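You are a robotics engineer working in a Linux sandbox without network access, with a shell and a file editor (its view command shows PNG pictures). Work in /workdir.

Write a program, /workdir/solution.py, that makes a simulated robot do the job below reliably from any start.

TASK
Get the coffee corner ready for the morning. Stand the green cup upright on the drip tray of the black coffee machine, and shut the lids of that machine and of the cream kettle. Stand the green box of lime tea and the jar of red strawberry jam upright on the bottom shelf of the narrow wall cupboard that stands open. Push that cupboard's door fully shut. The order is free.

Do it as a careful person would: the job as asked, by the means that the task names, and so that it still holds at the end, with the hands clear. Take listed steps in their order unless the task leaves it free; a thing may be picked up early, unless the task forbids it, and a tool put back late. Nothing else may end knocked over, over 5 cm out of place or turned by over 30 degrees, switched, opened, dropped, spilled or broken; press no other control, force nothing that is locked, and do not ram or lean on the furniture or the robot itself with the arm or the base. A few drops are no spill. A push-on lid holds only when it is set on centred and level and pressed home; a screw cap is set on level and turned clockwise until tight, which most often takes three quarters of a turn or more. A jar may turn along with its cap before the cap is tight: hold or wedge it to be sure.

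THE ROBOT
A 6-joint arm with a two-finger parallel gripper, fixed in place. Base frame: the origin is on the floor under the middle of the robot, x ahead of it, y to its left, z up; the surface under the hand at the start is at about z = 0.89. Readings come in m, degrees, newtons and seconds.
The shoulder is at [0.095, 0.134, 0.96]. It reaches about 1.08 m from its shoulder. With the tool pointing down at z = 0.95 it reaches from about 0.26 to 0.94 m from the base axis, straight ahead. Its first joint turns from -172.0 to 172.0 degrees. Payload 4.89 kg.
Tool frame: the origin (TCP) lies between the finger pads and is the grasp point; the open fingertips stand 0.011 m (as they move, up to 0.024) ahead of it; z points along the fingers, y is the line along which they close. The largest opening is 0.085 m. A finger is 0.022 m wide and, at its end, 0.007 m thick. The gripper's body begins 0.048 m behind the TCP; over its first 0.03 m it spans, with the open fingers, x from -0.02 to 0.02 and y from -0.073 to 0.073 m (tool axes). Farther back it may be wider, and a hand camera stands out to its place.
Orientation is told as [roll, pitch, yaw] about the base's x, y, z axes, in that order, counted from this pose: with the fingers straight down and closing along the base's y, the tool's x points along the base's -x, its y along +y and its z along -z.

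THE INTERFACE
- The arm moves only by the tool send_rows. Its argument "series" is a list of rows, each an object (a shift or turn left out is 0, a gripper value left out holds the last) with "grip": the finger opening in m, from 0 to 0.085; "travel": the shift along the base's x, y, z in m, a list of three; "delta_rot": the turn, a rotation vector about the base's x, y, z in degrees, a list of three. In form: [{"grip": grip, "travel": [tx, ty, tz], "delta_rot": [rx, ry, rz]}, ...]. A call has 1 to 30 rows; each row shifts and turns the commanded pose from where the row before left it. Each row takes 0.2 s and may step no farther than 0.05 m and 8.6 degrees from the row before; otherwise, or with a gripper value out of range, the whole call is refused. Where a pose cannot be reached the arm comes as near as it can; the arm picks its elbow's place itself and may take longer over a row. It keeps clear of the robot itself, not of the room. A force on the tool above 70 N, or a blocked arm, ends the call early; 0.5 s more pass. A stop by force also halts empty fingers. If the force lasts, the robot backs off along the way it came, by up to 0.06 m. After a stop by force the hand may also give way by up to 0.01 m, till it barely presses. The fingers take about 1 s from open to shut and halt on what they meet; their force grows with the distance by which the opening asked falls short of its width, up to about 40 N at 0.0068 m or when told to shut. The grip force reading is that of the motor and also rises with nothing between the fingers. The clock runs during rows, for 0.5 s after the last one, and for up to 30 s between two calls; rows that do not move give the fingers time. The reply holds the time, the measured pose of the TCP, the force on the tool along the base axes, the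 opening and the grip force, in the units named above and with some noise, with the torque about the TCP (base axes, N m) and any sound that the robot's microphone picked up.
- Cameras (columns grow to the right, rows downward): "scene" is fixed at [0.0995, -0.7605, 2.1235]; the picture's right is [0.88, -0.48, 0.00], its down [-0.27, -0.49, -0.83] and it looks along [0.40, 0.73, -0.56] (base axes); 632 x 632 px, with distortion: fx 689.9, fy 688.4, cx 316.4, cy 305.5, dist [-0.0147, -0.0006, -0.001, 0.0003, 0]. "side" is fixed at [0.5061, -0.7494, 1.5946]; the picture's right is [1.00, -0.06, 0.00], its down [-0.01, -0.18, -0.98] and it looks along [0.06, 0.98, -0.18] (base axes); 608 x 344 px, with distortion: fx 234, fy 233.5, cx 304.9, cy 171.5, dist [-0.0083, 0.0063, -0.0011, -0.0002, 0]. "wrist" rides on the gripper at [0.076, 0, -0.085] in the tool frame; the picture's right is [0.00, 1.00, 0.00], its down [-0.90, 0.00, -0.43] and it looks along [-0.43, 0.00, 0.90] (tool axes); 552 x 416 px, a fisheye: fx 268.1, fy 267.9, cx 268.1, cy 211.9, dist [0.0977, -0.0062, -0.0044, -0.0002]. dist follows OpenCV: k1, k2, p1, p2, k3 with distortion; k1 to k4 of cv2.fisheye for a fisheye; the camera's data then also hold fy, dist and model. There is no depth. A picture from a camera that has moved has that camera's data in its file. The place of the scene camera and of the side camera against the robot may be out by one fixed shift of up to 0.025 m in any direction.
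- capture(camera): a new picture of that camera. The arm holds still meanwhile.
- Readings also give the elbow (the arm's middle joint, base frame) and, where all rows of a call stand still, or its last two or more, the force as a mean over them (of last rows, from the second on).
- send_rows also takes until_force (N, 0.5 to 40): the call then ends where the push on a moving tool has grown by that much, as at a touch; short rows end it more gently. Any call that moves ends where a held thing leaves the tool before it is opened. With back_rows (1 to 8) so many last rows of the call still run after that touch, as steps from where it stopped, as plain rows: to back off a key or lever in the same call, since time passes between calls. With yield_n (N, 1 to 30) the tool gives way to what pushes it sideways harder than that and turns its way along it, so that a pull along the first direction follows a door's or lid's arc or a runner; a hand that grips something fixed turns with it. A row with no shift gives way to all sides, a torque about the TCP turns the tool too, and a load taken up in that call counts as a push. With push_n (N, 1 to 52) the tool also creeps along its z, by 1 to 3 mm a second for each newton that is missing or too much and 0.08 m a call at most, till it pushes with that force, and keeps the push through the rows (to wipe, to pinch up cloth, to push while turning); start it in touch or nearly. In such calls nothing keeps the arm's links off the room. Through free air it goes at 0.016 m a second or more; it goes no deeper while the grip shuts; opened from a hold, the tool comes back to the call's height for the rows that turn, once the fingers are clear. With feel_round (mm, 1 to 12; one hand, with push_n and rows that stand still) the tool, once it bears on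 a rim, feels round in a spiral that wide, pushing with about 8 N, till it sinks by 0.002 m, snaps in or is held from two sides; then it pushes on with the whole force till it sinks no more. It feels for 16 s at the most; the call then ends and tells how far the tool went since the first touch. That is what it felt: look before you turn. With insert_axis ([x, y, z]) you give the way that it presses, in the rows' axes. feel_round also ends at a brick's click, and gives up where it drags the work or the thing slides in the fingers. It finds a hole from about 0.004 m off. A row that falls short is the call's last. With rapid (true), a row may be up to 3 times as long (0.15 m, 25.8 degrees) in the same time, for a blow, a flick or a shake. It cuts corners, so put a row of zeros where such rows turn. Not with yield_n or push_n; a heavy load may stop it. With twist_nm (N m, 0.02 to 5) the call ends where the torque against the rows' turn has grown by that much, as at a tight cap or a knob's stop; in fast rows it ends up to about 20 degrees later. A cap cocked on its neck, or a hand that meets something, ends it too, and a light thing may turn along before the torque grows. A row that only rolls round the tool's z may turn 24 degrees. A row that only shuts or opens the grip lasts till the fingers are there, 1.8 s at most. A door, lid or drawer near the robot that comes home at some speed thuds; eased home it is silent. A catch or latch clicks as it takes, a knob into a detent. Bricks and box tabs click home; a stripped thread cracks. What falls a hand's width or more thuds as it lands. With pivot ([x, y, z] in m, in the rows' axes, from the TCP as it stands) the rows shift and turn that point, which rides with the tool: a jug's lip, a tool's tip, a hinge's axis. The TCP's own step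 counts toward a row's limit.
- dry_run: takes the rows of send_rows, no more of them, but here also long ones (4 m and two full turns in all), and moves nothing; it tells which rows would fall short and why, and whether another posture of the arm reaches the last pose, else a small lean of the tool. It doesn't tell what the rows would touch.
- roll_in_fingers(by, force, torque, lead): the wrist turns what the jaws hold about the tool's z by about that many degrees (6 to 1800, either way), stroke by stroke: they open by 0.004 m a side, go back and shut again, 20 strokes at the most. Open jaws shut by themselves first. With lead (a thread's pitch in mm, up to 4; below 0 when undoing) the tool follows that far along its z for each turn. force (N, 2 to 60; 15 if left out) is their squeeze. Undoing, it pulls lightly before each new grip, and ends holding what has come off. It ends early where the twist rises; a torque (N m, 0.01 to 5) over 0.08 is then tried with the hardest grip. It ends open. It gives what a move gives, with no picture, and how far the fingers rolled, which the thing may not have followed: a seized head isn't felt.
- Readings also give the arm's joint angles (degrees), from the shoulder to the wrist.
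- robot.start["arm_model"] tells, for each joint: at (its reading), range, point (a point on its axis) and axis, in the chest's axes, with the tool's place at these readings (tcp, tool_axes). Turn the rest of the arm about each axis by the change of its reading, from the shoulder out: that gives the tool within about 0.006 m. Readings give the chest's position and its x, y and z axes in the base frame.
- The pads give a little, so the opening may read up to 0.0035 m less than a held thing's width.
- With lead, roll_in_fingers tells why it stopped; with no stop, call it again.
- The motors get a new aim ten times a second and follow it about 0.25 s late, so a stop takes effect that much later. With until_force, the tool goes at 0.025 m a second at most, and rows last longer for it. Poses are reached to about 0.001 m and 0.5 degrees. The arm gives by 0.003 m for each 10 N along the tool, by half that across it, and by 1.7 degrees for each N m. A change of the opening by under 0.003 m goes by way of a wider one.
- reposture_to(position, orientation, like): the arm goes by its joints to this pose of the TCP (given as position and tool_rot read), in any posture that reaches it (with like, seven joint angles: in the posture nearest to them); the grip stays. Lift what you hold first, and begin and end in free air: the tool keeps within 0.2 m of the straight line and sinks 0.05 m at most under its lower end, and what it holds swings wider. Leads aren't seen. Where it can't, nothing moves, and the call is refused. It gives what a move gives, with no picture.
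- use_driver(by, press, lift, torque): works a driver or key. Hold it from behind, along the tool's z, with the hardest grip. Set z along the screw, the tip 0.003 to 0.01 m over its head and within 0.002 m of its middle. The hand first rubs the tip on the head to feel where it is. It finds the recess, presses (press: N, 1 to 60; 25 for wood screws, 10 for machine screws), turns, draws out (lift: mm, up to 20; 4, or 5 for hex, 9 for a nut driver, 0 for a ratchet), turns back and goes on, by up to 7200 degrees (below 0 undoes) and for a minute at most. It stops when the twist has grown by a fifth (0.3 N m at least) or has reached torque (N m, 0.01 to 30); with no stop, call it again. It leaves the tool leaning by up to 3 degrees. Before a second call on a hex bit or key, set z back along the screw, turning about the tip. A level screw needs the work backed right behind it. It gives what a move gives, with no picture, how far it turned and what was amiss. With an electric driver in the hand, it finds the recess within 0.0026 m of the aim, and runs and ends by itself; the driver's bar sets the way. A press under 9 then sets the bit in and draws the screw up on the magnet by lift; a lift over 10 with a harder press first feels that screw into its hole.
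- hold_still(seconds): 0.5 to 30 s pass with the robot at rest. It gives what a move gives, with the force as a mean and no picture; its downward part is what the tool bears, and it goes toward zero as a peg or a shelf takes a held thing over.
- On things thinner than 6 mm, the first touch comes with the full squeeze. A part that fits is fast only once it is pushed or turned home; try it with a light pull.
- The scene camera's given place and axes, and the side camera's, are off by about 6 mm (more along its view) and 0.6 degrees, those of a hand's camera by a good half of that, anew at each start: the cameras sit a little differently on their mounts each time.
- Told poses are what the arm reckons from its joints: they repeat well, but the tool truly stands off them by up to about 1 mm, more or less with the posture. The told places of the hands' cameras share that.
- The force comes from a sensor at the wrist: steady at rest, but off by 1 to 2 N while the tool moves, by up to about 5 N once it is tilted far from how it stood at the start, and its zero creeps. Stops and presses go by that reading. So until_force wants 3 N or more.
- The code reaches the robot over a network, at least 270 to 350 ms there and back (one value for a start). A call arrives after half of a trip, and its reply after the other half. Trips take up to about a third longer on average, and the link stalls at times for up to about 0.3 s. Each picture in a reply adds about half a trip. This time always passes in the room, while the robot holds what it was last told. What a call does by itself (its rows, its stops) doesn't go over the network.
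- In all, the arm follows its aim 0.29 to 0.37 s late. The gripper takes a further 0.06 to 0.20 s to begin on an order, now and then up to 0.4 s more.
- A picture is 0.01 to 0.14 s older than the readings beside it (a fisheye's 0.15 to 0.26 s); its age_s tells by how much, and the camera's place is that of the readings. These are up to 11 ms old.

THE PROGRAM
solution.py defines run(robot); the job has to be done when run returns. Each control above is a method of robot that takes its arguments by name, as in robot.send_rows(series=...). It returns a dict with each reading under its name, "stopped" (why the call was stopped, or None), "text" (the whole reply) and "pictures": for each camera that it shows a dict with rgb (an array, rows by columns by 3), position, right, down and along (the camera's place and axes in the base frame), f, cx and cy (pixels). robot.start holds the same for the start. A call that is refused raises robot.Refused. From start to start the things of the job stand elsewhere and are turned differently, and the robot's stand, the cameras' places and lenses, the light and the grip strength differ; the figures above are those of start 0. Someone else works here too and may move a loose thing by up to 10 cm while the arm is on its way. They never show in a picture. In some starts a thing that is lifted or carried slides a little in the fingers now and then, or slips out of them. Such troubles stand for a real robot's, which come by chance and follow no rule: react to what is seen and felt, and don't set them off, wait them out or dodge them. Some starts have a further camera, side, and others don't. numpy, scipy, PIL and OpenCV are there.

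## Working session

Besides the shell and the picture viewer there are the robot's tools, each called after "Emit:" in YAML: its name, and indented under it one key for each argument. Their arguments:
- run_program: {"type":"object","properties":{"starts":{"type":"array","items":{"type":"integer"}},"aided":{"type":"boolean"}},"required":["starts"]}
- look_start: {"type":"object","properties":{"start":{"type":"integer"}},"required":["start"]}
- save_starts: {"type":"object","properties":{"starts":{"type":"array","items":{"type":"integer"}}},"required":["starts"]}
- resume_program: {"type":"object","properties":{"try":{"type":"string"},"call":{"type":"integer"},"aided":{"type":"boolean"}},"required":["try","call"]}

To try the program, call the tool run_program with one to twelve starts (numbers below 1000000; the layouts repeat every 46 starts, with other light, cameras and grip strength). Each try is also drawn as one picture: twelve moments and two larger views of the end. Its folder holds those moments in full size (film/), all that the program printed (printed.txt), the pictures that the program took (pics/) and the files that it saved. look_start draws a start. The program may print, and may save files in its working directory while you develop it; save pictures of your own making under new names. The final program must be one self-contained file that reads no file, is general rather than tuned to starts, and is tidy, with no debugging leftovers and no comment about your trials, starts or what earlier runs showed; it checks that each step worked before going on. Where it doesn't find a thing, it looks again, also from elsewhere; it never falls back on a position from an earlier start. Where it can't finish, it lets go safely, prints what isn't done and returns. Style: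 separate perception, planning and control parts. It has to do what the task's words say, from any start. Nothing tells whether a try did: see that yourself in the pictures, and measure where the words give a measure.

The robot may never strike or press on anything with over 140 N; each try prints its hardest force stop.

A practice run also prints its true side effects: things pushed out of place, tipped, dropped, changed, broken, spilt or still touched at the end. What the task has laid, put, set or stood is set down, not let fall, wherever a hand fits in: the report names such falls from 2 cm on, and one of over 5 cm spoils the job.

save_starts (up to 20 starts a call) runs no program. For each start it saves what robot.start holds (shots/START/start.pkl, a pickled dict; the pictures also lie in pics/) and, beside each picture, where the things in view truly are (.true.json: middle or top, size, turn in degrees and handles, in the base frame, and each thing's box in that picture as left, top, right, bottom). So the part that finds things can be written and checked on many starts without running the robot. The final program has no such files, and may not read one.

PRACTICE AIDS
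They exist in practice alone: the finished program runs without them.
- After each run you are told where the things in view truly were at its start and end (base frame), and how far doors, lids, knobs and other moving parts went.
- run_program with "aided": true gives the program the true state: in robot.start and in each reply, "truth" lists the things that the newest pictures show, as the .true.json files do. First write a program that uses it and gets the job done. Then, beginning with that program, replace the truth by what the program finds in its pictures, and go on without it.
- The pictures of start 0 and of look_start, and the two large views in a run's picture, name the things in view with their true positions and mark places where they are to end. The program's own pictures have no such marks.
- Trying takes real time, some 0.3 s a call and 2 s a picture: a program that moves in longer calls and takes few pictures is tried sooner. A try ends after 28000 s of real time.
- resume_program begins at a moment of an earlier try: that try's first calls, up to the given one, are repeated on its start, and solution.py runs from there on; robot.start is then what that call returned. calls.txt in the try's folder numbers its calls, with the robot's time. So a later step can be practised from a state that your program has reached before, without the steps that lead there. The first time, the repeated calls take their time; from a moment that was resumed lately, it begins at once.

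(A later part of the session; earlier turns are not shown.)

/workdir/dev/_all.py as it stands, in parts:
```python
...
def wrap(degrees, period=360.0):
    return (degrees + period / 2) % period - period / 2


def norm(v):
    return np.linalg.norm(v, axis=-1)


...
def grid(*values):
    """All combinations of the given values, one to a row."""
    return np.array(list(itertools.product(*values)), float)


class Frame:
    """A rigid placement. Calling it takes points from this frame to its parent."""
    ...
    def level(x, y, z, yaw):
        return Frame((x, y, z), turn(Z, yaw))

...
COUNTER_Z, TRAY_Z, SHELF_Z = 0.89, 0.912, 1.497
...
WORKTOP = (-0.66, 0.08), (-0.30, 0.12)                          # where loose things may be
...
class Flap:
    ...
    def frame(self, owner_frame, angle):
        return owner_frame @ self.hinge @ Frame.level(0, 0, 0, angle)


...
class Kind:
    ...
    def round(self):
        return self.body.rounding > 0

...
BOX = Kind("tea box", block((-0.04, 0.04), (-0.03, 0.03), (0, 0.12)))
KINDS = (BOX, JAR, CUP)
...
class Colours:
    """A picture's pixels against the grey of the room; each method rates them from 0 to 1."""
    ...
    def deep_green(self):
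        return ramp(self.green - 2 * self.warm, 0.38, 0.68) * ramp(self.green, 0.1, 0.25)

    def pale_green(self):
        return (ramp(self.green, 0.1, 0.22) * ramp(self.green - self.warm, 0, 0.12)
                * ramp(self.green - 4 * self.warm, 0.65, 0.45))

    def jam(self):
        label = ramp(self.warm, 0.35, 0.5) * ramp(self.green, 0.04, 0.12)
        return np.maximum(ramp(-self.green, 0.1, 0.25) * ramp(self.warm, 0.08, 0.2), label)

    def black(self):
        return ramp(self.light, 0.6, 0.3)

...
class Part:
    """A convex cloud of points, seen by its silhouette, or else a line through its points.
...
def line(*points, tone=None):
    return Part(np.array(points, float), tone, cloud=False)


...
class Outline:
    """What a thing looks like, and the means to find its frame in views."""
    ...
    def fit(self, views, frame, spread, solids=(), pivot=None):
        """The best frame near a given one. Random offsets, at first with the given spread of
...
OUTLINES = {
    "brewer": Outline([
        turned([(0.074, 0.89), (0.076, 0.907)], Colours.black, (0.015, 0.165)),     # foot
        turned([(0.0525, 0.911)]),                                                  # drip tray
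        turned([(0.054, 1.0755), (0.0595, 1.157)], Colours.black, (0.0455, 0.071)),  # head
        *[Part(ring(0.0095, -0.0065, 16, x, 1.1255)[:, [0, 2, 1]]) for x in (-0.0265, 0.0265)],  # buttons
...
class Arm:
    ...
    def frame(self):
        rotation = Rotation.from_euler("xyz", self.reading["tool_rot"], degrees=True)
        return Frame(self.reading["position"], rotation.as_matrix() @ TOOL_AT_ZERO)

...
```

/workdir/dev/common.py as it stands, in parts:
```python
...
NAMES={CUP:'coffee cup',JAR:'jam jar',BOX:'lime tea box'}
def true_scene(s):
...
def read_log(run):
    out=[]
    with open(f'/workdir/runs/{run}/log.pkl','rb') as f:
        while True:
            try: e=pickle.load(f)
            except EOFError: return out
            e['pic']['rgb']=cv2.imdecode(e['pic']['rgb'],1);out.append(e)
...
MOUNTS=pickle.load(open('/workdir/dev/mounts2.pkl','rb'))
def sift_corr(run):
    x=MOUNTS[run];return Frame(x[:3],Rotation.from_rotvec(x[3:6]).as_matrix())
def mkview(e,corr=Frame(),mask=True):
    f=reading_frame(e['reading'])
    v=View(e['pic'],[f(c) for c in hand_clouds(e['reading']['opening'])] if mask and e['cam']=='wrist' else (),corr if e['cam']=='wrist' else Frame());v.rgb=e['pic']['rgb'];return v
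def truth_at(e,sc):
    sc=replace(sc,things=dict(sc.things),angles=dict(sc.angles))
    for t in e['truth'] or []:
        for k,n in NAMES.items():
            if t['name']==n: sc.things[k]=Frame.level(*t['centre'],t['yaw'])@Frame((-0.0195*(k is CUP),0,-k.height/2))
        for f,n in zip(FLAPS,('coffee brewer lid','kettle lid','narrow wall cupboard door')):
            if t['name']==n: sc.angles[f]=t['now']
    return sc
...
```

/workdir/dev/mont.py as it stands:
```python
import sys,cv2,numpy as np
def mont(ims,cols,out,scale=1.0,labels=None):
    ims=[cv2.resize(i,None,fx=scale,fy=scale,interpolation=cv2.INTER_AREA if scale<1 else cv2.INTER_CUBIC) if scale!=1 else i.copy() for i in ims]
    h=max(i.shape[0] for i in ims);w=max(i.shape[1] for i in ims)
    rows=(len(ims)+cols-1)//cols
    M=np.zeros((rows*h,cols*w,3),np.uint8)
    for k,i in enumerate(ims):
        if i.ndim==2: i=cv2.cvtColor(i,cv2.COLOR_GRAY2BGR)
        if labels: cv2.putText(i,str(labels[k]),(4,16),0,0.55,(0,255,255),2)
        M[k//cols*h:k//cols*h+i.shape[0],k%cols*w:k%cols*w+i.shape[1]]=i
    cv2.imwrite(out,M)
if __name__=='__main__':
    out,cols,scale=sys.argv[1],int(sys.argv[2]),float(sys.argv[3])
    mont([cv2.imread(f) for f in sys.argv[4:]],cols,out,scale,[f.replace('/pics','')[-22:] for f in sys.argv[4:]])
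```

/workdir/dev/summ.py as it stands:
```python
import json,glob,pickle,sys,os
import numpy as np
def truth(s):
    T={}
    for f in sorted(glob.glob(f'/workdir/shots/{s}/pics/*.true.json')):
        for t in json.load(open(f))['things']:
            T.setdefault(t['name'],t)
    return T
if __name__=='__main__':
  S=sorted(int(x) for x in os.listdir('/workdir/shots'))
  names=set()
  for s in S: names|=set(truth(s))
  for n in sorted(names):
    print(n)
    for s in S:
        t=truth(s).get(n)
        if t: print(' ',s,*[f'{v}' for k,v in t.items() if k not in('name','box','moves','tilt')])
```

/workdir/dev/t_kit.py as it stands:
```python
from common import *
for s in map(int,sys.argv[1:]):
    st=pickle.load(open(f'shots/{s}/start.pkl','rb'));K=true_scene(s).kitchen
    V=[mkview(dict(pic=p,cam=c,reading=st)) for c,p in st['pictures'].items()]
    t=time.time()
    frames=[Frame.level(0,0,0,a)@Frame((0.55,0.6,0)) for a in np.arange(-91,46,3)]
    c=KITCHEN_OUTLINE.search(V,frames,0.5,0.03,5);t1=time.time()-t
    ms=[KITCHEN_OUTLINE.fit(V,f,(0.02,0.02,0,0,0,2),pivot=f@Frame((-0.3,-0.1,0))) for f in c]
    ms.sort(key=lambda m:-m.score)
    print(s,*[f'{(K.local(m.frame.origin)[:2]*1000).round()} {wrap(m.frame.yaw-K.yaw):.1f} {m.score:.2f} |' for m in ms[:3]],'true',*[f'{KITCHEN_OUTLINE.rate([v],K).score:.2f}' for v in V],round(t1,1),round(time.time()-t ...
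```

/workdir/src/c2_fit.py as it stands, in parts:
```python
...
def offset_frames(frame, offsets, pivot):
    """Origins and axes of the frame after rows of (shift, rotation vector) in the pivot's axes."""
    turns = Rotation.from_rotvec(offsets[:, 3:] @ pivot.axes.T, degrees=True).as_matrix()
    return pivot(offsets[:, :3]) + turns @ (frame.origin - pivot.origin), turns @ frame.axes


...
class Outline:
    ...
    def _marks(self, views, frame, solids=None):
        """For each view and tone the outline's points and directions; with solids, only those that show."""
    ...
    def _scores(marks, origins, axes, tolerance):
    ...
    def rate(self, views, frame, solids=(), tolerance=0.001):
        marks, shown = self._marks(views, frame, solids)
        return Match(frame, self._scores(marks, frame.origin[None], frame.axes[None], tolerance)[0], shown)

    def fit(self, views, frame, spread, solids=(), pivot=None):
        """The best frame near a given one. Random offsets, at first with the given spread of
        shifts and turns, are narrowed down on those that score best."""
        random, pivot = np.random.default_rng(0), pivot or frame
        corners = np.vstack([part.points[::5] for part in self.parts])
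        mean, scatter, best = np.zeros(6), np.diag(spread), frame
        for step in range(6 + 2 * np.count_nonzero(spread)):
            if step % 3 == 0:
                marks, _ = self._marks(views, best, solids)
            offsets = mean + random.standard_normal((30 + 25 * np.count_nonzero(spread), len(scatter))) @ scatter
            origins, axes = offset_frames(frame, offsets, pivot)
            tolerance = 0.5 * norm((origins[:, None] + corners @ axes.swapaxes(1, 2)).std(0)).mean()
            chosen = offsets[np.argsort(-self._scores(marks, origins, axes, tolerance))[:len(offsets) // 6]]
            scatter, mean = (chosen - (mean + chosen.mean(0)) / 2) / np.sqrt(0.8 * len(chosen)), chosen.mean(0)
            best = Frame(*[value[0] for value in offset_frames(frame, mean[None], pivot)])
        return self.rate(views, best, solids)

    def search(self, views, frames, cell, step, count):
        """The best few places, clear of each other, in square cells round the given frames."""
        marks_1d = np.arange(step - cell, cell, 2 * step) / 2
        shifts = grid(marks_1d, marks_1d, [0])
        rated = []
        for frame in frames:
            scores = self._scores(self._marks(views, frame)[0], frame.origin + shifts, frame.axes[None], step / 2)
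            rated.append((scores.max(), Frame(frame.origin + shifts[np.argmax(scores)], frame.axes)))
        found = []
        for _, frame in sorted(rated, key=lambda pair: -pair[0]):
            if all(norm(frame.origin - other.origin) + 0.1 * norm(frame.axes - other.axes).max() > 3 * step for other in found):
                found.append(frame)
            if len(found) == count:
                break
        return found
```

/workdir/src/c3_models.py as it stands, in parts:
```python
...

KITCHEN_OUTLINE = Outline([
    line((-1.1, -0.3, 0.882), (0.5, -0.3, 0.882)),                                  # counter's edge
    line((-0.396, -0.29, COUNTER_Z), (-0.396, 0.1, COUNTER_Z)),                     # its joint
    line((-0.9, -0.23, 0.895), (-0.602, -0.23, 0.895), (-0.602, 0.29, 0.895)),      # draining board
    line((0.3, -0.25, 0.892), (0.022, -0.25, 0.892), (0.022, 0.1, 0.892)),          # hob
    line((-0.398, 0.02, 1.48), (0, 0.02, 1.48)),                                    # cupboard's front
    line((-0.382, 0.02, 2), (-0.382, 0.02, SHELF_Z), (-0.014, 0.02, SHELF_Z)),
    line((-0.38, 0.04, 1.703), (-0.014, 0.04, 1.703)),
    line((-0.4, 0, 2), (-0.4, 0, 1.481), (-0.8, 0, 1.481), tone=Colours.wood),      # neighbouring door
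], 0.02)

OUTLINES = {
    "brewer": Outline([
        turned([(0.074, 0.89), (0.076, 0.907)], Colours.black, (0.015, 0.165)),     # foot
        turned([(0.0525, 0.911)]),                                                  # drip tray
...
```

View /workdir/view/m.png

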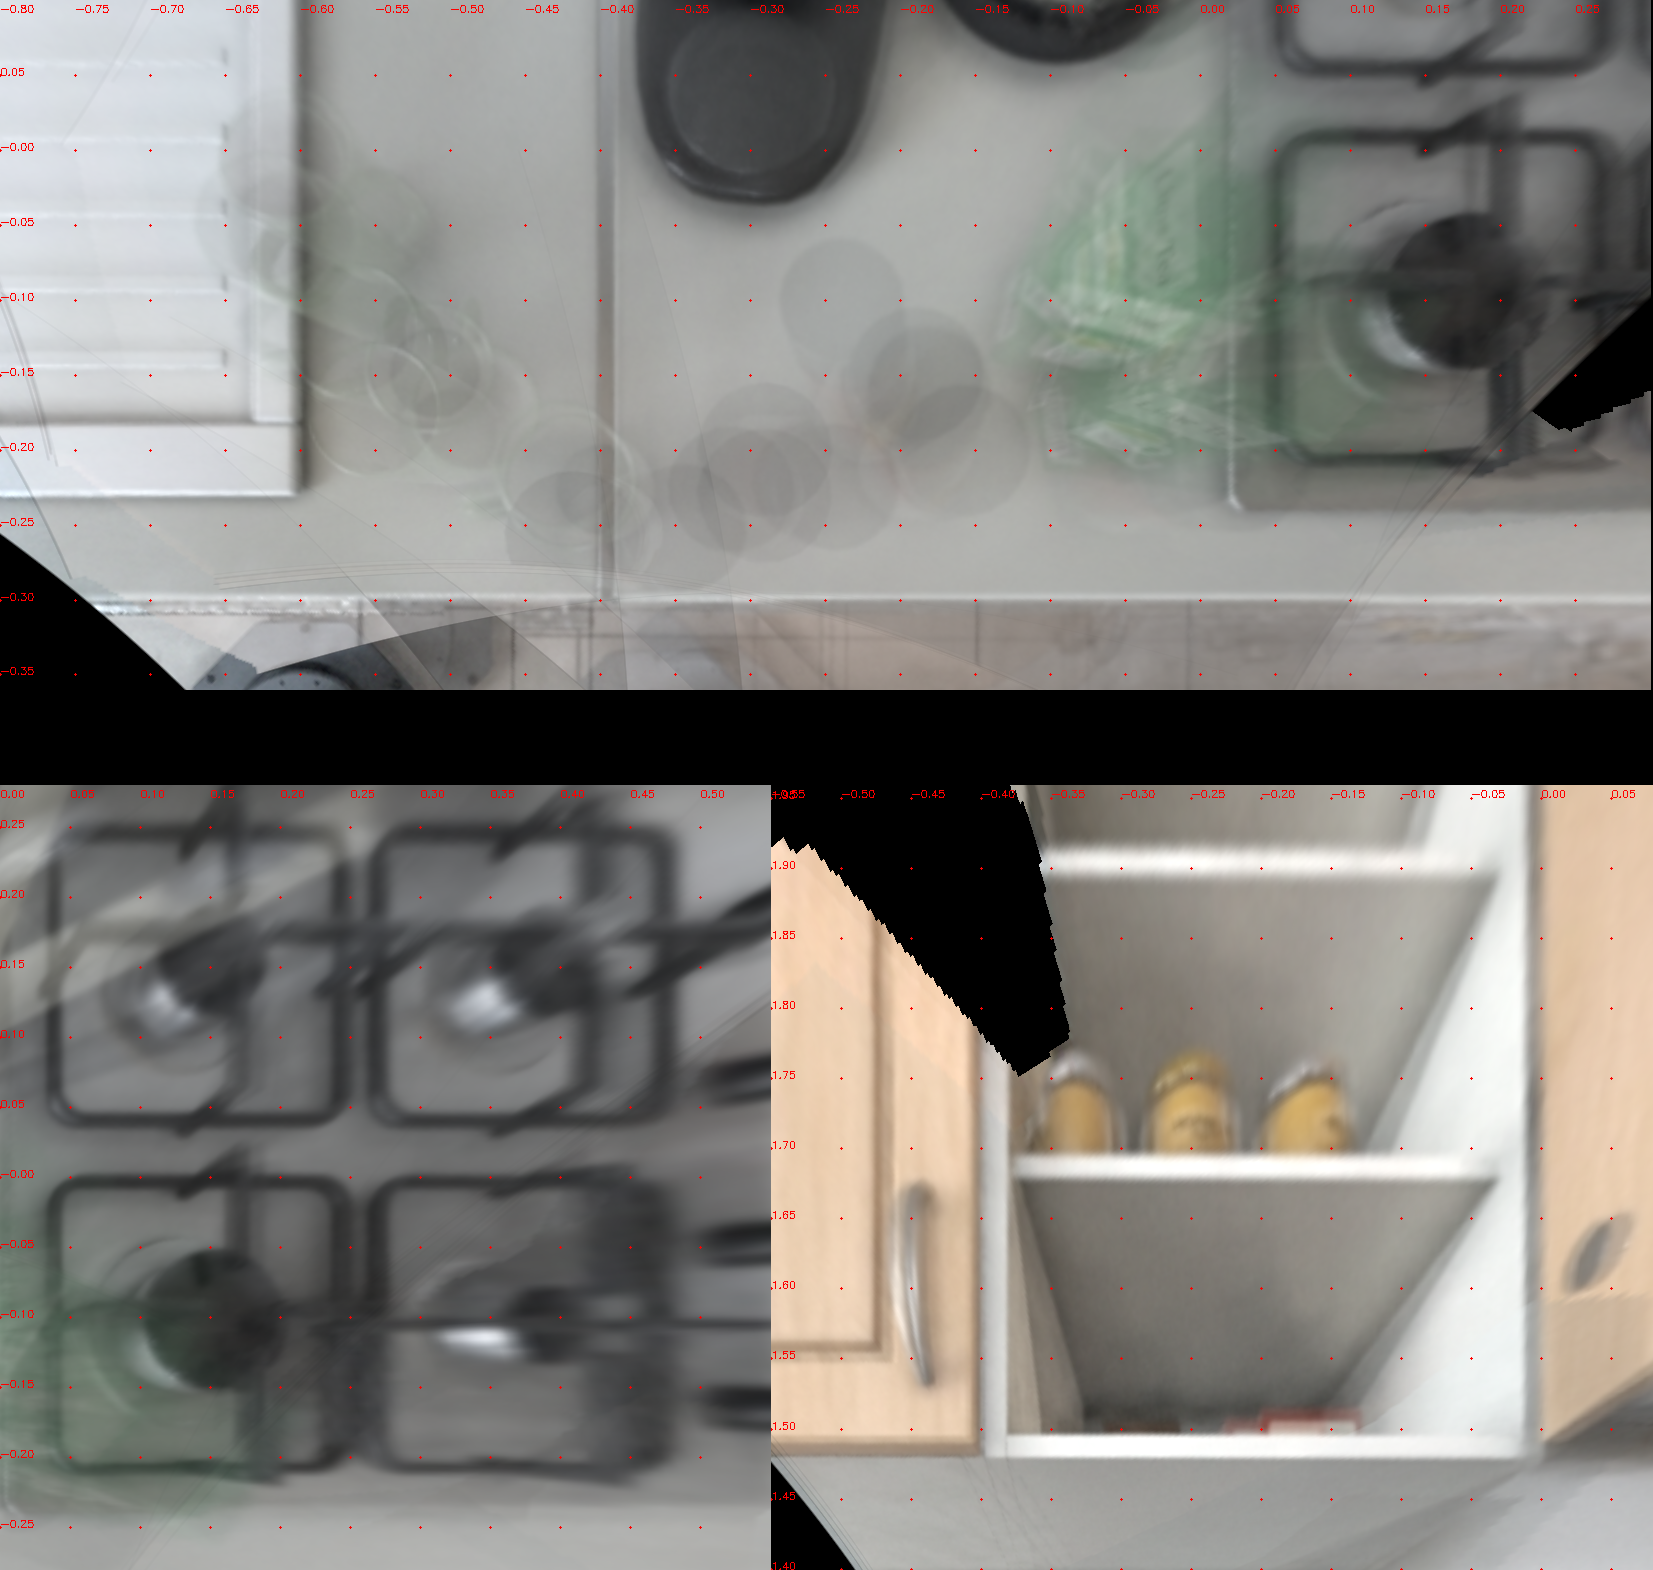

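```bash
cd /workdir; python3 - <<'E'
s=open('src/c3_models.py').read()
a=s.index('KITCHEN_OUTLINE');b=s.index('OUTLINES = {')
s=s[:a]+'''KITCHEN_OUTLINE = Outline([
    line((-1.1, -0.3, 0.882), (0.5, -0.3, 0.882)),                                  # counter's edge
    *[line((x, -0.29, COUNTER_Z), (x, 0.1, COUNTER_Z)) for x in (-0.401, -0.391)],  # its joint
    line((-0.9, -0.23, 0.895), (-0.6, -0.23, 0.895), (-0.6, 0.29, 0.895)),          # draining board
    line((-0.9, -0.182, 0.895), (-0.6, -0.182, 0.895)),
    *[Part(grid((-half, half), (-half, half), [0]) + (0.141, y, 0.905))             # pan supports of the hob
      for y in (-0.105, 0.143) for half in (0.098, 0.106)],
    line((-0.398, 0.02, 1.48), (0, 0.02, 1.48)),                                    # cupboard's front
    line((-0.382, 0.02, 2), (-0.382, 0.02, SHELF_Z), (-0.014, 0.02, SHELF_Z)),
    *[line((-0.38, 0.04, z), (-0.014, 0.04, z)) for z in (1.703, 1.72)],
    line((-0.4, 0, 2), (-0.4, 0, 1.481), (-0.8, 0, 1.481), tone=Colours.wood),      # neighbouring door
], 0.02)

'''+s[b:]
open('src/c3_models.py','w').write(s)
s=open('dev/t_kit.py').read()
s=s.replace("    print(s,","    m=KITCHEN_OUTLINE.fit(V[1:2],ms[0].frame,(0.02,0.02,0,0,0,1.5),pivot=ms[0].frame@Frame((-0.3,-0.1,0)));ms.insert(0,m)\n    print(s,").replace('ms[:3]','ms[:4]')
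open('dev/t_kit.py','w').write(s)
E
python3 dev/t_kit.py $(seq 0 16) > /tmp/a.txt & sleep 1; python3 dev/t_kit.py $(seq 17 33) > /tmp/b.txt; wait; cat /tmp/a.txt /tmp/b.txt
```

```text
0 [5. 0.] -0.5 0.41 | [-5. -4.] -0.9 0.28 | [-18. 126.] 19.7 0.11 | [ 250. -380.] -46.2 0.10 | true 0.23 0.31 0.23 5.2 7.1
1 [9. 1.] -0.0 0.51 | [-2.  4.] -0.7 0.26 | [ -28. -151.] -16.0 0.11 | [-36. 194.] 17.2 0.11 | true 0.18 0.34 0.22 5.7 7.7
2 [ 1. -5.] -0.4 0.41 | [12. -4.] -0.9 0.28 | [  6. 256.] 5.1 0.12 | [-18. 177.] 21.9 0.12 | true 0.20 0.27 3.6 4.9
3 [-4.  4.] 0.1 0.53 | [ 9. 12.] -1.3 0.22 | [-49. 233.] 22.7 0.10 | [ 115. -682.] -67.1 0.09 | true 0.07 0.38 0.22 5.2 7.2
4 [3. 0.] -0.0 0.48 | [1. 3.] 0.7 0.35 | [-58. 187.] 18.0 0.15 | [-839.   66.] 66.0 0.14 | true 0.29 0.44 3.1 4.1
5 [5. 8.] -0.1 0.54 | [14. 22.] -0.4 0.34 | [ 2. 20.] -3.9 0.24 | [ 17. -18.] 9.6 0.15 | true 0.12 0.32 3.0 4.0
6 [3. 3.] -0.1 0.48 | [-12.   2.] 0.2 0.26 | [-24. 154.] 17.2 0.10 | [ -82. -187.] -21.2 0.09 | true 0.17 0.39 0.19 4.5 6.2
7 [-3. -3.] -0.0 0.47 | [ 8. -2.] -0.1 0.32 | [-35. 177.] 20.0 0.13 | [ -47. -159.] -23.3 0.12 | true 0.23 0.40 0.27 4.6 6.2
8 [ 1. 36.] -0.3 0.35 | [-6. 57.] 1.3 0.33 | [-10.  57.] 0.6 0.32 | [  10. -107.] -8.5 0.16 | true 0.27 0.36 3.2 4.4
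9 [ 6. -6.] -0.4 0.45 | [ 6. -6.] -0.4 0.28 | [-900.  105.] 88.9 0.14 | [-849.  260.] 79.4 0.13 | true 0.19 0.29 3.0 4.1
10 [-0. -4.] 0.1 0.49 | [-2. 34.] 0.8 0.25 | [-1. 87.] -4.1 0.16 | [-39. 224.] 15.5 0.15 | true 0.18 0.34 0.14 4.7 6.5
11 [-3. -6.] -0.1 0.57 | [-4. -5.] -0.2 0.40 | [-15. 230.] 9.7 0.15 | [-917.   34.] 89.4 0.12 | true 0.27 0.36 3.1 4.2
12 [-2. -5.] 0.0 0.45 | [ 9. 14.] -0.7 0.27 | [ -8. 148.] 18.2 0.11 | [ -48. -193.] -16.2 0.09 | true 0.12 0.39 3.1 4.2
13 [-4. -4.] 0.2 0.45 | [9. 4.] -0.3 0.33 | [-40. 169.] 10.2 0.17 | [-964.  114.] 73.9 0.16 | true 0.25 0.36 3.0 4.0
14 [3. 7.] 0.1 0.56 | [3. 7.] 0.1 0.31 | [ -7. 179.] 11.2 0.16 | [-42. 409.] 24.3 0.13 | true 0.21 0.36 2.9 3.9
15 [5. 2.] -0.1 0.46 | [20.  3.] 0.6 0.30 | [237.  84.] -16.0 0.10 | [-606.   76.] 75.2 0.09 | true 0.15 0.31 3.1 4.0
16 [ 0. -5.] -0.3 0.47 | [ 1. -4.] -0.4 0.26 | [-4.  5.] -2.1 0.24 | [-53. 171.] 19.0 0.11 | true 0.16 0.41 3.1 4.2
17 [ 5. -3.] -0.3 0.45 | [ 8. -6.] 0.1 0.30 | [224.  41.] -10.0 0.10 | [-618.   62.] 74.6 0.10 | true 0.12 0.31 3.6 4.6
18 [-3. -7.] -0.1 0.62 | [-2. 20.] 0.3 0.33 | [-3. 29.] -0.6 0.26 | [-51. 208.] 19.4 0.16 | true 0.27 0.26 0.31 4.8 6.7
19 [ 8. -5.] -0.5 0.49 | [0. 1.] -3.1 0.29 | [-18. 226.] 7.2 0.15 | [-62. 209.] 13.8 0.15 | true 0.19 0.24 3.2 4.5
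20 [-6.  0.] 0.1 0.48 | [-5.  1.] 0.2 0.35 | [ -2. 198.] 5.5 0.17 | [-102.  315.] 26.6 0.10 | true 0.29 0.44 3.3 5.0
21 [-6. -5.] 0.5 0.43 | [-7. -2.] -0.1 0.25 | [-890.  254.] 83.5 0.13 | [-909.   58.] 85.4 0.11 | true 0.16 0.33 4.1 5.4
22 [5. 1.] -0.2 0.47 | [-21.   1.] -0.4 0.23 | [-21.   1.] -0.4 0.23 | [ -27. -212.] -10.9 0.09 | true 0.15 0.33 0.16 4.3 6.0
23 [-4. -0.] 1.4 0.48 | [-5. -3.] 1.3 0.34 | [-5. -1.] 1.4 0.34 | [  52. -560.] -64.3 0.16 | true 0.22 0.40 3.1 4.2
24 [ 0. -1.] -0.0 0.58 | [ 0. -1.] -0.3 0.24 | [-228.   25.] 9.2 0.12 | [ -53. -151.] -22.4 0.08 | true 0.12 0.56 0.13 4.6 6.4
25 [1. 0.] 0.2 0.52 | [ 2. 17.] 0.2 0.29 | [-18. 227.] 14.0 0.11 | [-20. 227.] 13.3 0.10 | true 0.10 0.47 0.19 4.8 6.5
26 [-0. -8.] -0.1 0.54 | [-2. -8.] 0.1 0.30 | [-2. -4.] 0.2 0.29 | [-48. 175.] 18.4 0.13 | true 0.20 0.42 2.9 4.1
27 [-2.  2.] 0.1 0.53 | [-3.  2.] 0.2 0.30 | [-23.  11.] -5.3 0.22 | [-14. 216.] 9.4 0.14 | true 0.16 0.45 2.9 4.1
28 [ 5. -0.] -0.1 0.55 | [6. 2.] -0.3 0.34 | [4. 6.] -1.1 0.30 | [-55. 199.] 18.8 0.12 | true 0.28 0.41 0.22 4.4 6.2
29 [1. 2.] 0.1 0.50 | [2. 9.] 0.0 0.30 | [-990.  116.] 75.1 0.15 | [-35. 186.] 16.6 0.15 | true 0.18 0.46 0.23 4.6 6.2
30 [-1. -1.] -0.0 0.57 | [  9. -15.] -0.4 0.32 | [  9. -15.] -0.4 0.32 | [-28. 205.] 13.3 0.14 | true 0.09 0.54 0.29 4.5 6.1
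31 [-1. -9.] -0.7 0.60 | [-2. 29.] -0.5 0.31 | [-2. 29.] -0.5 0.31 | [-2. 29.] -0.5 0.31 | true 0.18 0.34 0.28 4.6 6.3
32 [-7. -6.] 1.0 0.49 | [-2.  1.] -0.4 0.29 | [ -43. -136.] -23.3 0.09 | [-48. 241.] 14.1 0.09 | true 0.21 0.43 2.9 3.9
33 [-2. -5.] 0.2 0.50 | [ 8. -1.] -2.0 0.30 | [-8.  7.] -6.6 0.24 | [-16.   8.] -9.5 0.22 | true 0.24 0.40 2.8 3.9
```

```bash
cd /workdir; python3 - <<'E'
s=open('src/c2_fit.py').read()
s=s[:s.index('    def fit(')]+'''    def fit(self, views, frame, spread, solids=(), pivot=None):
        """The best frame near a given one. Random offsets, at first with the given spread of
        shifts and turns in the pivot's axes, are narrowed down on those that score best."""
        random, freedoms = np.random.default_rng(0), np.count_nonzero(spread)
        corners = np.vstack([part.points[::5] for part in self.parts])
        pivot = pivot or Frame(frame(corners.mean(0)))
        mean, scatter, best = np.zeros(6), np.diag(spread), frame
        for step in range(6 + 2 * freedoms):
            if step % 3 == 0:
                marks, _ = self._marks(views, best, solids)
            offsets = mean + random.standard_normal((30 + 25 * freedoms, len(scatter))) @ scatter
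            origins, axes = offset_frames(frame, offsets, pivot)
            tolerance = 0.5 * norm((origins[:, None] + corners @ axes.swapaxes(1, 2)).std(0)).mean()
            chosen = offsets[np.argsort(-self._scores(marks, origins, axes, tolerance))[:len(offsets) // 6]]
            scatter, mean = (chosen - (mean + chosen.mean(0)) / 2) / np.sqrt(0.8 * len(chosen)), chosen.mean(0)
            best = Frame(*[value[0] for value in offset_frames(frame, mean[None], pivot)])
        return self.rate(views, best, solids)

    def search(self, views, frames, cell, step, turn_spread, solids=(), count=4):
        """The best few matches in level squares, `cell` wide, round the given frames; best first."""
        shifts = grid(*[np.arange(step - cell, cell, 2 * step) / 2] * 2, [0])
        size = norm(np.vstack([part.points for part in self.parts]).std(0))
        rated, found = [], []
        for frame in frames:
            scores = self._scores(self._marks(views, frame)[0], frame.origin + shifts, frame.axes[None], step / 2)
            rated.append((scores.max(), Frame(frame.origin + shifts[np.argmax(scores)], frame.axes)))
        for _, frame in sorted(rated, key=lambda pair: -pair[0]):
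            apart = [norm(frame.origin - other.origin) + size * norm(frame.axes - other.axes).max() for other in found]
            if len(found) < count and min(apart, default=1) > 2 * step:
                found.append(frame)
        spread = (0.6 * step, 0.6 * step, 0.0003, 0, 0, turn_spread)
        return sorted((self.fit(views, frame, spread, solids) for frame in found), key=lambda match: -match.score)


'''
open('src/c2_fit.py','w').write(s)
E
cat > src/c4_locate.py <<'E'


# ---- Finding things ------------------------------------------------------------------

def level_frames(kitchen, xs, ys, z, yaws):
    return [kitchen @ Frame.level(x, y, z, yaw) for x, y, yaw in grid(xs, ys, yaws)]


def cell_middles(span, cell):
    return np.arange(span[0] + cell / 2, span[1], cell)


def standing_matches(scene, kind, view):
    xs, ys = (cell_middles(span, 0.08) for span in WORKTOP)
    frames = level_frames(scene.kitchen, xs, ys, COUNTER_Z, [0] if kind.round else range(0, 180, 15))
    return OUTLINES[kind].search([view], frames, 0.08, 0.008, 0 if kind.round else 6)


E
cat > dev/t_things.py <<'E'
from common import *
for run in list(MOUNTS)[int(sys.argv[1])::2]:
    sc0=true_scene(int(run[9:]))
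    for e in read_log(run):
        if e['cam']=='wrist' and e['tag'] in('survey0','over'):
            sc=truth_at(e,sc0);v=mkview(e,sift_corr(run));out=[];t=time.time()
            for k in KINDS:
                ms=standing_matches(sc,k,v);f=sc.things[k];there=NAMES[k] in [t['name'] for t in e['truth']] and abs(f.origin[2]-.89)<.005
                good=[m for m in ms if there and norm(m.frame.origin-f.origin)<0.012];bad=[m for m in ms if not any(m is g for g in good)]
                out.append(k.name[-3:]+(f' {norm(good[0].frame.origin-f.origin)*1000:.1f}mm {wrap(good[0].frame.yaw-f.yaw,180)*(k is BOX):.0f}d s={good[0].score:.2f} v={good[0].shown:.1f}' if good else ' MISS' if there else ' -')+(f' bad={bad[0].score:.2f}/{bad[0].shown:.1f}' if bad else ''))
            print(run[9:],e['tag'],' | '.join(out),round(time.time()-t,1),flush=True)
E
cat > dev/par.sh <<'E'
python3 $1 0 ${@:2} > /tmp/a.txt 2>&1 & sleep 2; python3 $1 1 ${@:2} > /tmp/b.txt 2>&1; wait; cat /tmp/a.txt /tmp/b.txt
E
bash dev/par.sh dev/t_things.py
```

```text
10 survey0 box 3.2mm 0d s=0.82 v=1.0 bad=0.38/1.0 | jar 1.2mm -0d s=0.50 v=1.0 bad=0.17/1.0 | cup 3.7mm -0d s=0.40 v=1.0 bad=0.39/1.0 3.0
10 over box 3.1mm 0d s=0.85 v=1.0 bad=0.39/1.0 | jar - bad=0.17/1.0 | cup 5.6mm -0d s=0.42 v=1.0 bad=0.17/1.0 3.1
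10 over box - bad=0.10/1.0 | jar - bad=0.17/1.0 | cup 4.2mm -0d s=0.43 v=1.0 bad=0.15/1.0 2.9
15 survey0 box 0.8mm 1d s=0.82 v=1.0 bad=0.38/1.0 | jar 4.3mm 0d s=0.36 v=1.0 bad=0.18/1.0 | cup 2.2mm 0d s=0.53 v=1.0 bad=0.26/1.0 2.9
15 over box - bad=0.10/1.0 | jar 4.2mm 0d s=0.37 v=1.0 bad=0.18/1.0 | cup 2.2mm 0d s=0.54 v=1.0 bad=0.27/1.0 2.6
15 over box - bad=0.09/1.0 | jar - bad=0.17/1.0 | cup 2.7mm 0d s=0.53 v=1.0 bad=0.12/1.0 2.8
19 survey0 box 3.4mm -0d s=0.89 v=1.0 | jar 1.7mm -0d s=0.26 v=1.0 bad=0.18/1.0 | cup 3.4mm 0d s=0.46 v=1.0 bad=0.26/1.0 2.7
19 over box - bad=0.10/1.0 | jar 2.3mm -0d s=0.26 v=1.0 bad=0.18/1.0 | cup 2.5mm 0d s=0.46 v=1.0 bad=0.26/1.0 2.7
19 over box - bad=0.13/1.0 | jar 0.7mm -0d s=0.41 v=1.0 bad=0.18/1.0 | cup 2.4mm 0d s=0.47 v=1.0 bad=0.30/1.0 2.7
19 over box - bad=0.09/1.0 | jar - bad=0.18/1.0 | cup 2.2mm 0d s=0.48 v=1.0 bad=0.14/1.0 3.0
23 survey0 box 4.4mm -5d s=0.65 v=1.0 bad=0.37/1.0 | jar 2.7mm -0d s=0.37 v=1.0 bad=0.17/1.0 | cup 5.9mm -0d s=0.42 v=1.0 bad=0.36/1.0 3.4
23 over box 4.8mm -5d s=0.63 v=1.0 bad=0.39/1.0 | jar 1.1mm -0d s=0.36 v=1.0 bad=0.16/1.0 | cup 3.6mm -0d s=0.41 v=1.0 bad=0.35/1.0 3.0
23 over box 3.7mm -6d s=0.45 v=1.0 bad=0.33/1.0 | jar 1.9mm -0d s=0.29 v=1.0 bad=0.16/1.0 | cup 3.1mm -0d s=0.40 v=1.0 bad=0.31/1.0 3.0
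23 over box 3.6mm -5d s=0.64 v=1.0 bad=0.39/1.0 | jar - bad=0.18/1.0 | cup 4.1mm -0d s=0.42 v=1.0 bad=0.27/1.0 2.7
23 over box - bad=0.11/1.0 | jar - bad=0.16/0.9 | cup 6.1mm -0d s=0.41 v=1.0 bad=0.16/1.0 2.8
4 survey0 box 3.1mm 1d s=0.59 v=1.0 | jar 2.3mm 0d s=0.30 v=1.0 bad=0.18/1.0 | cup 2.7mm -0d s=0.47 v=1.0 bad=0.27/1.0 2.8
4 over box 5.4mm 0d s=0.64 v=1.0 | jar - bad=0.19/1.0 | cup 3.4mm -0d s=0.47 v=1.0 bad=0.12/1.0 2.9
4 over box 3.8mm 0d s=0.64 v=1.0 | jar - bad=0.16/1.0 | cup - bad=0.38/1.0 3.2
4 over box 3.0mm 0d s=0.64 v=1.0 bad=0.45/1.0 | jar - bad=0.15/1.0 | cup - bad=0.40/1.0 3.2
7 survey0 box 3.3mm 0d s=0.82 v=1.0 | jar 1.9mm -0d s=0.35 v=1.0 bad=0.19/1.0 | cup 1.0mm 0d s=0.51 v=0.9 bad=0.31/1.0 3.1
13 survey0 box 2.9mm 0d s=0.73 v=1.0 | jar 2.6mm 0d s=0.51 v=1.0 bad=0.15/1.0 | cup 2.4mm -0d s=0.43 v=1.0 bad=0.39/1.0 3.0
13 over box - bad=0.11/1.0 | jar 2.5mm 0d s=0.51 v=1.0 bad=0.15/1.0 | cup 3.9mm -0d s=0.43 v=1.0 bad=0.37/1.0 3.2
13 over box - bad=0.17/0.7 | jar - bad=0.15/1.0 | cup 3.5mm -0d s=0.44 v=1.0 bad=0.16/1.0 3.1
13 over box - bad=0.09/1.0 | jar - bad=0.15/1.0 | cup 2.4mm -0d s=0.39 v=1.0 bad=0.19/1.0 2.7
18 survey0 box 2.5mm -0d s=0.66 v=1.0 | jar 1.0mm 0d s=0.48 v=1.0 bad=0.13/1.0 | cup 3.7mm 0d s=0.44 v=1.0 bad=0.37/1.0 2.8
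18 over box - bad=0.16/1.0 | jar 1.1mm 0d s=0.48 v=1.0 bad=0.13/1.0 | cup 2.8mm 0d s=0.43 v=1.0 bad=0.38/1.0 2.8
18 over box - bad=0.09/1.0 | jar - bad=0.16/1.0 | cup 1.6mm 0d s=0.44 v=1.0 bad=0.18/1.0 3.0
22 survey0 box 4.7mm 0d s=0.70 v=1.0 | jar 4.6mm 0d s=0.38 v=1.0 bad=0.15/1.0 | cup 3.9mm -0d s=0.39 v=1.0 bad=0.27/1.0 3.6
22 over box - bad=0.09/0.9 | jar 4.4mm 0d s=0.37 v=1.0 bad=0.14/1.0 | cup 1.9mm -0d s=0.38 v=1.0 bad=0.27/1.0 3.5
22 over box - bad=0.09/0.9 | jar - bad=0.15/1.0 | cup 4.1mm -0d s=0.37 v=1.0 bad=0.12/1.0 3.2
30 survey0 box 4.3mm 1d s=0.68 v=1.0 bad=0.49/1.0 | jar 1.9mm -0d s=0.39 v=0.6 bad=0.20/1.0 | cup 4.0mm -0d s=0.37 v=1.0 bad=0.28/0.7 2.9
30 over box 3.8mm 0d s=0.69 v=1.0 | jar - bad=0.21/1.0 | cup 3.3mm -0d s=0.41 v=1.0 bad=0.15/1.0 3.1
30 over box 3.9mm 1d s=0.69 v=1.0 bad=0.50/1.0 | jar - bad=0.17/1.0 | cup 3.2mm -0d s=0.46 v=1.0 bad=0.12/1.0 3.0
30 over box 4.6mm 1d s=0.68 v=1.0 bad=0.49/1.0 | jar - bad=0.16/1.0 | cup - bad=0.39/1.0 3.5
30 over box 3.9mm 0d s=0.65 v=1.0 | jar - bad=0.16/1.0 | cup - bad=0.38/1.0 3.0
5 survey0 box 4.7mm -2d s=0.60 v=1.0 | jar 3.2mm -0d s=0.38 v=1.0 bad=0.15/1.0 | cup 1.3mm -0d s=0.43 v=1.0 bad=0.35/1.0 2.9
5 over box - bad=0.11/1.0 | jar 4.4mm -0d s=0.38 v=1.0 bad=0.15/1.0 | cup 1.8mm -0d s=0.42 v=1.0 bad=0.35/1.0 2.9
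5 over box - bad=0.18/0.7 | jar - bad=0.16/1.0 | cup 1.5mm -0d s=0.43 v=1.0 bad=0.16/1.0 3.0
8 survey0 box 3.5mm -2d s=0.69 v=1.0 | jar 4.1mm 0d s=0.37 v=1.0 bad=0.19/1.0 | cup 1.0mm -0d s=0.57 v=1.0 bad=0.31/1.0 3.1
8 over box - bad=0.11/1.0 | jar 6.4mm 0d s=0.38 v=1.0 bad=0.19/1.0 | cup 1.4mm -0d s=0.57 v=1.0 bad=0.32/1.0 3.1
8 over box - bad=0.11/1.0 | jar 4.1mm 0d s=0.36 v=1.0 bad=0.22/1.0 | cup 1.1mm 0d s=0.59 v=1.0 bad=0.31/1.0 3.2
```

```bash
cd /workdir; cat > dev/t_a.py <<'E'
from common import *
ims=[]
for s,tag in ((23,'survey0'),(19,'survey0'),(22,'survey0'),(23,'pre cup'),(19,'pre jam jar'),(22,'pre tea box'),(4,'lifted cup'),(10,'held jam jar'),(30,'held tea box')):
    run=f'006_start{s}';e=[e for e in read_log(run) if e['tag']==tag][0];v=mkview(e,sift_corr(run));c=v.colours
    t=(np.dstack([c.pale_green(),c.deep_green(),c.jam()])*255+c.black()[...,None]*70).clip(0,255).astype(np.uint8)
    ims.append(np.vstack([v.rgb[::-1,::-1,::-1][60:],t[::-1,::-1][60:]]))
mont(ims,3,'view/m.png',0.9)
E
python3 dev/t_a.py
```

```text
(no output)
```

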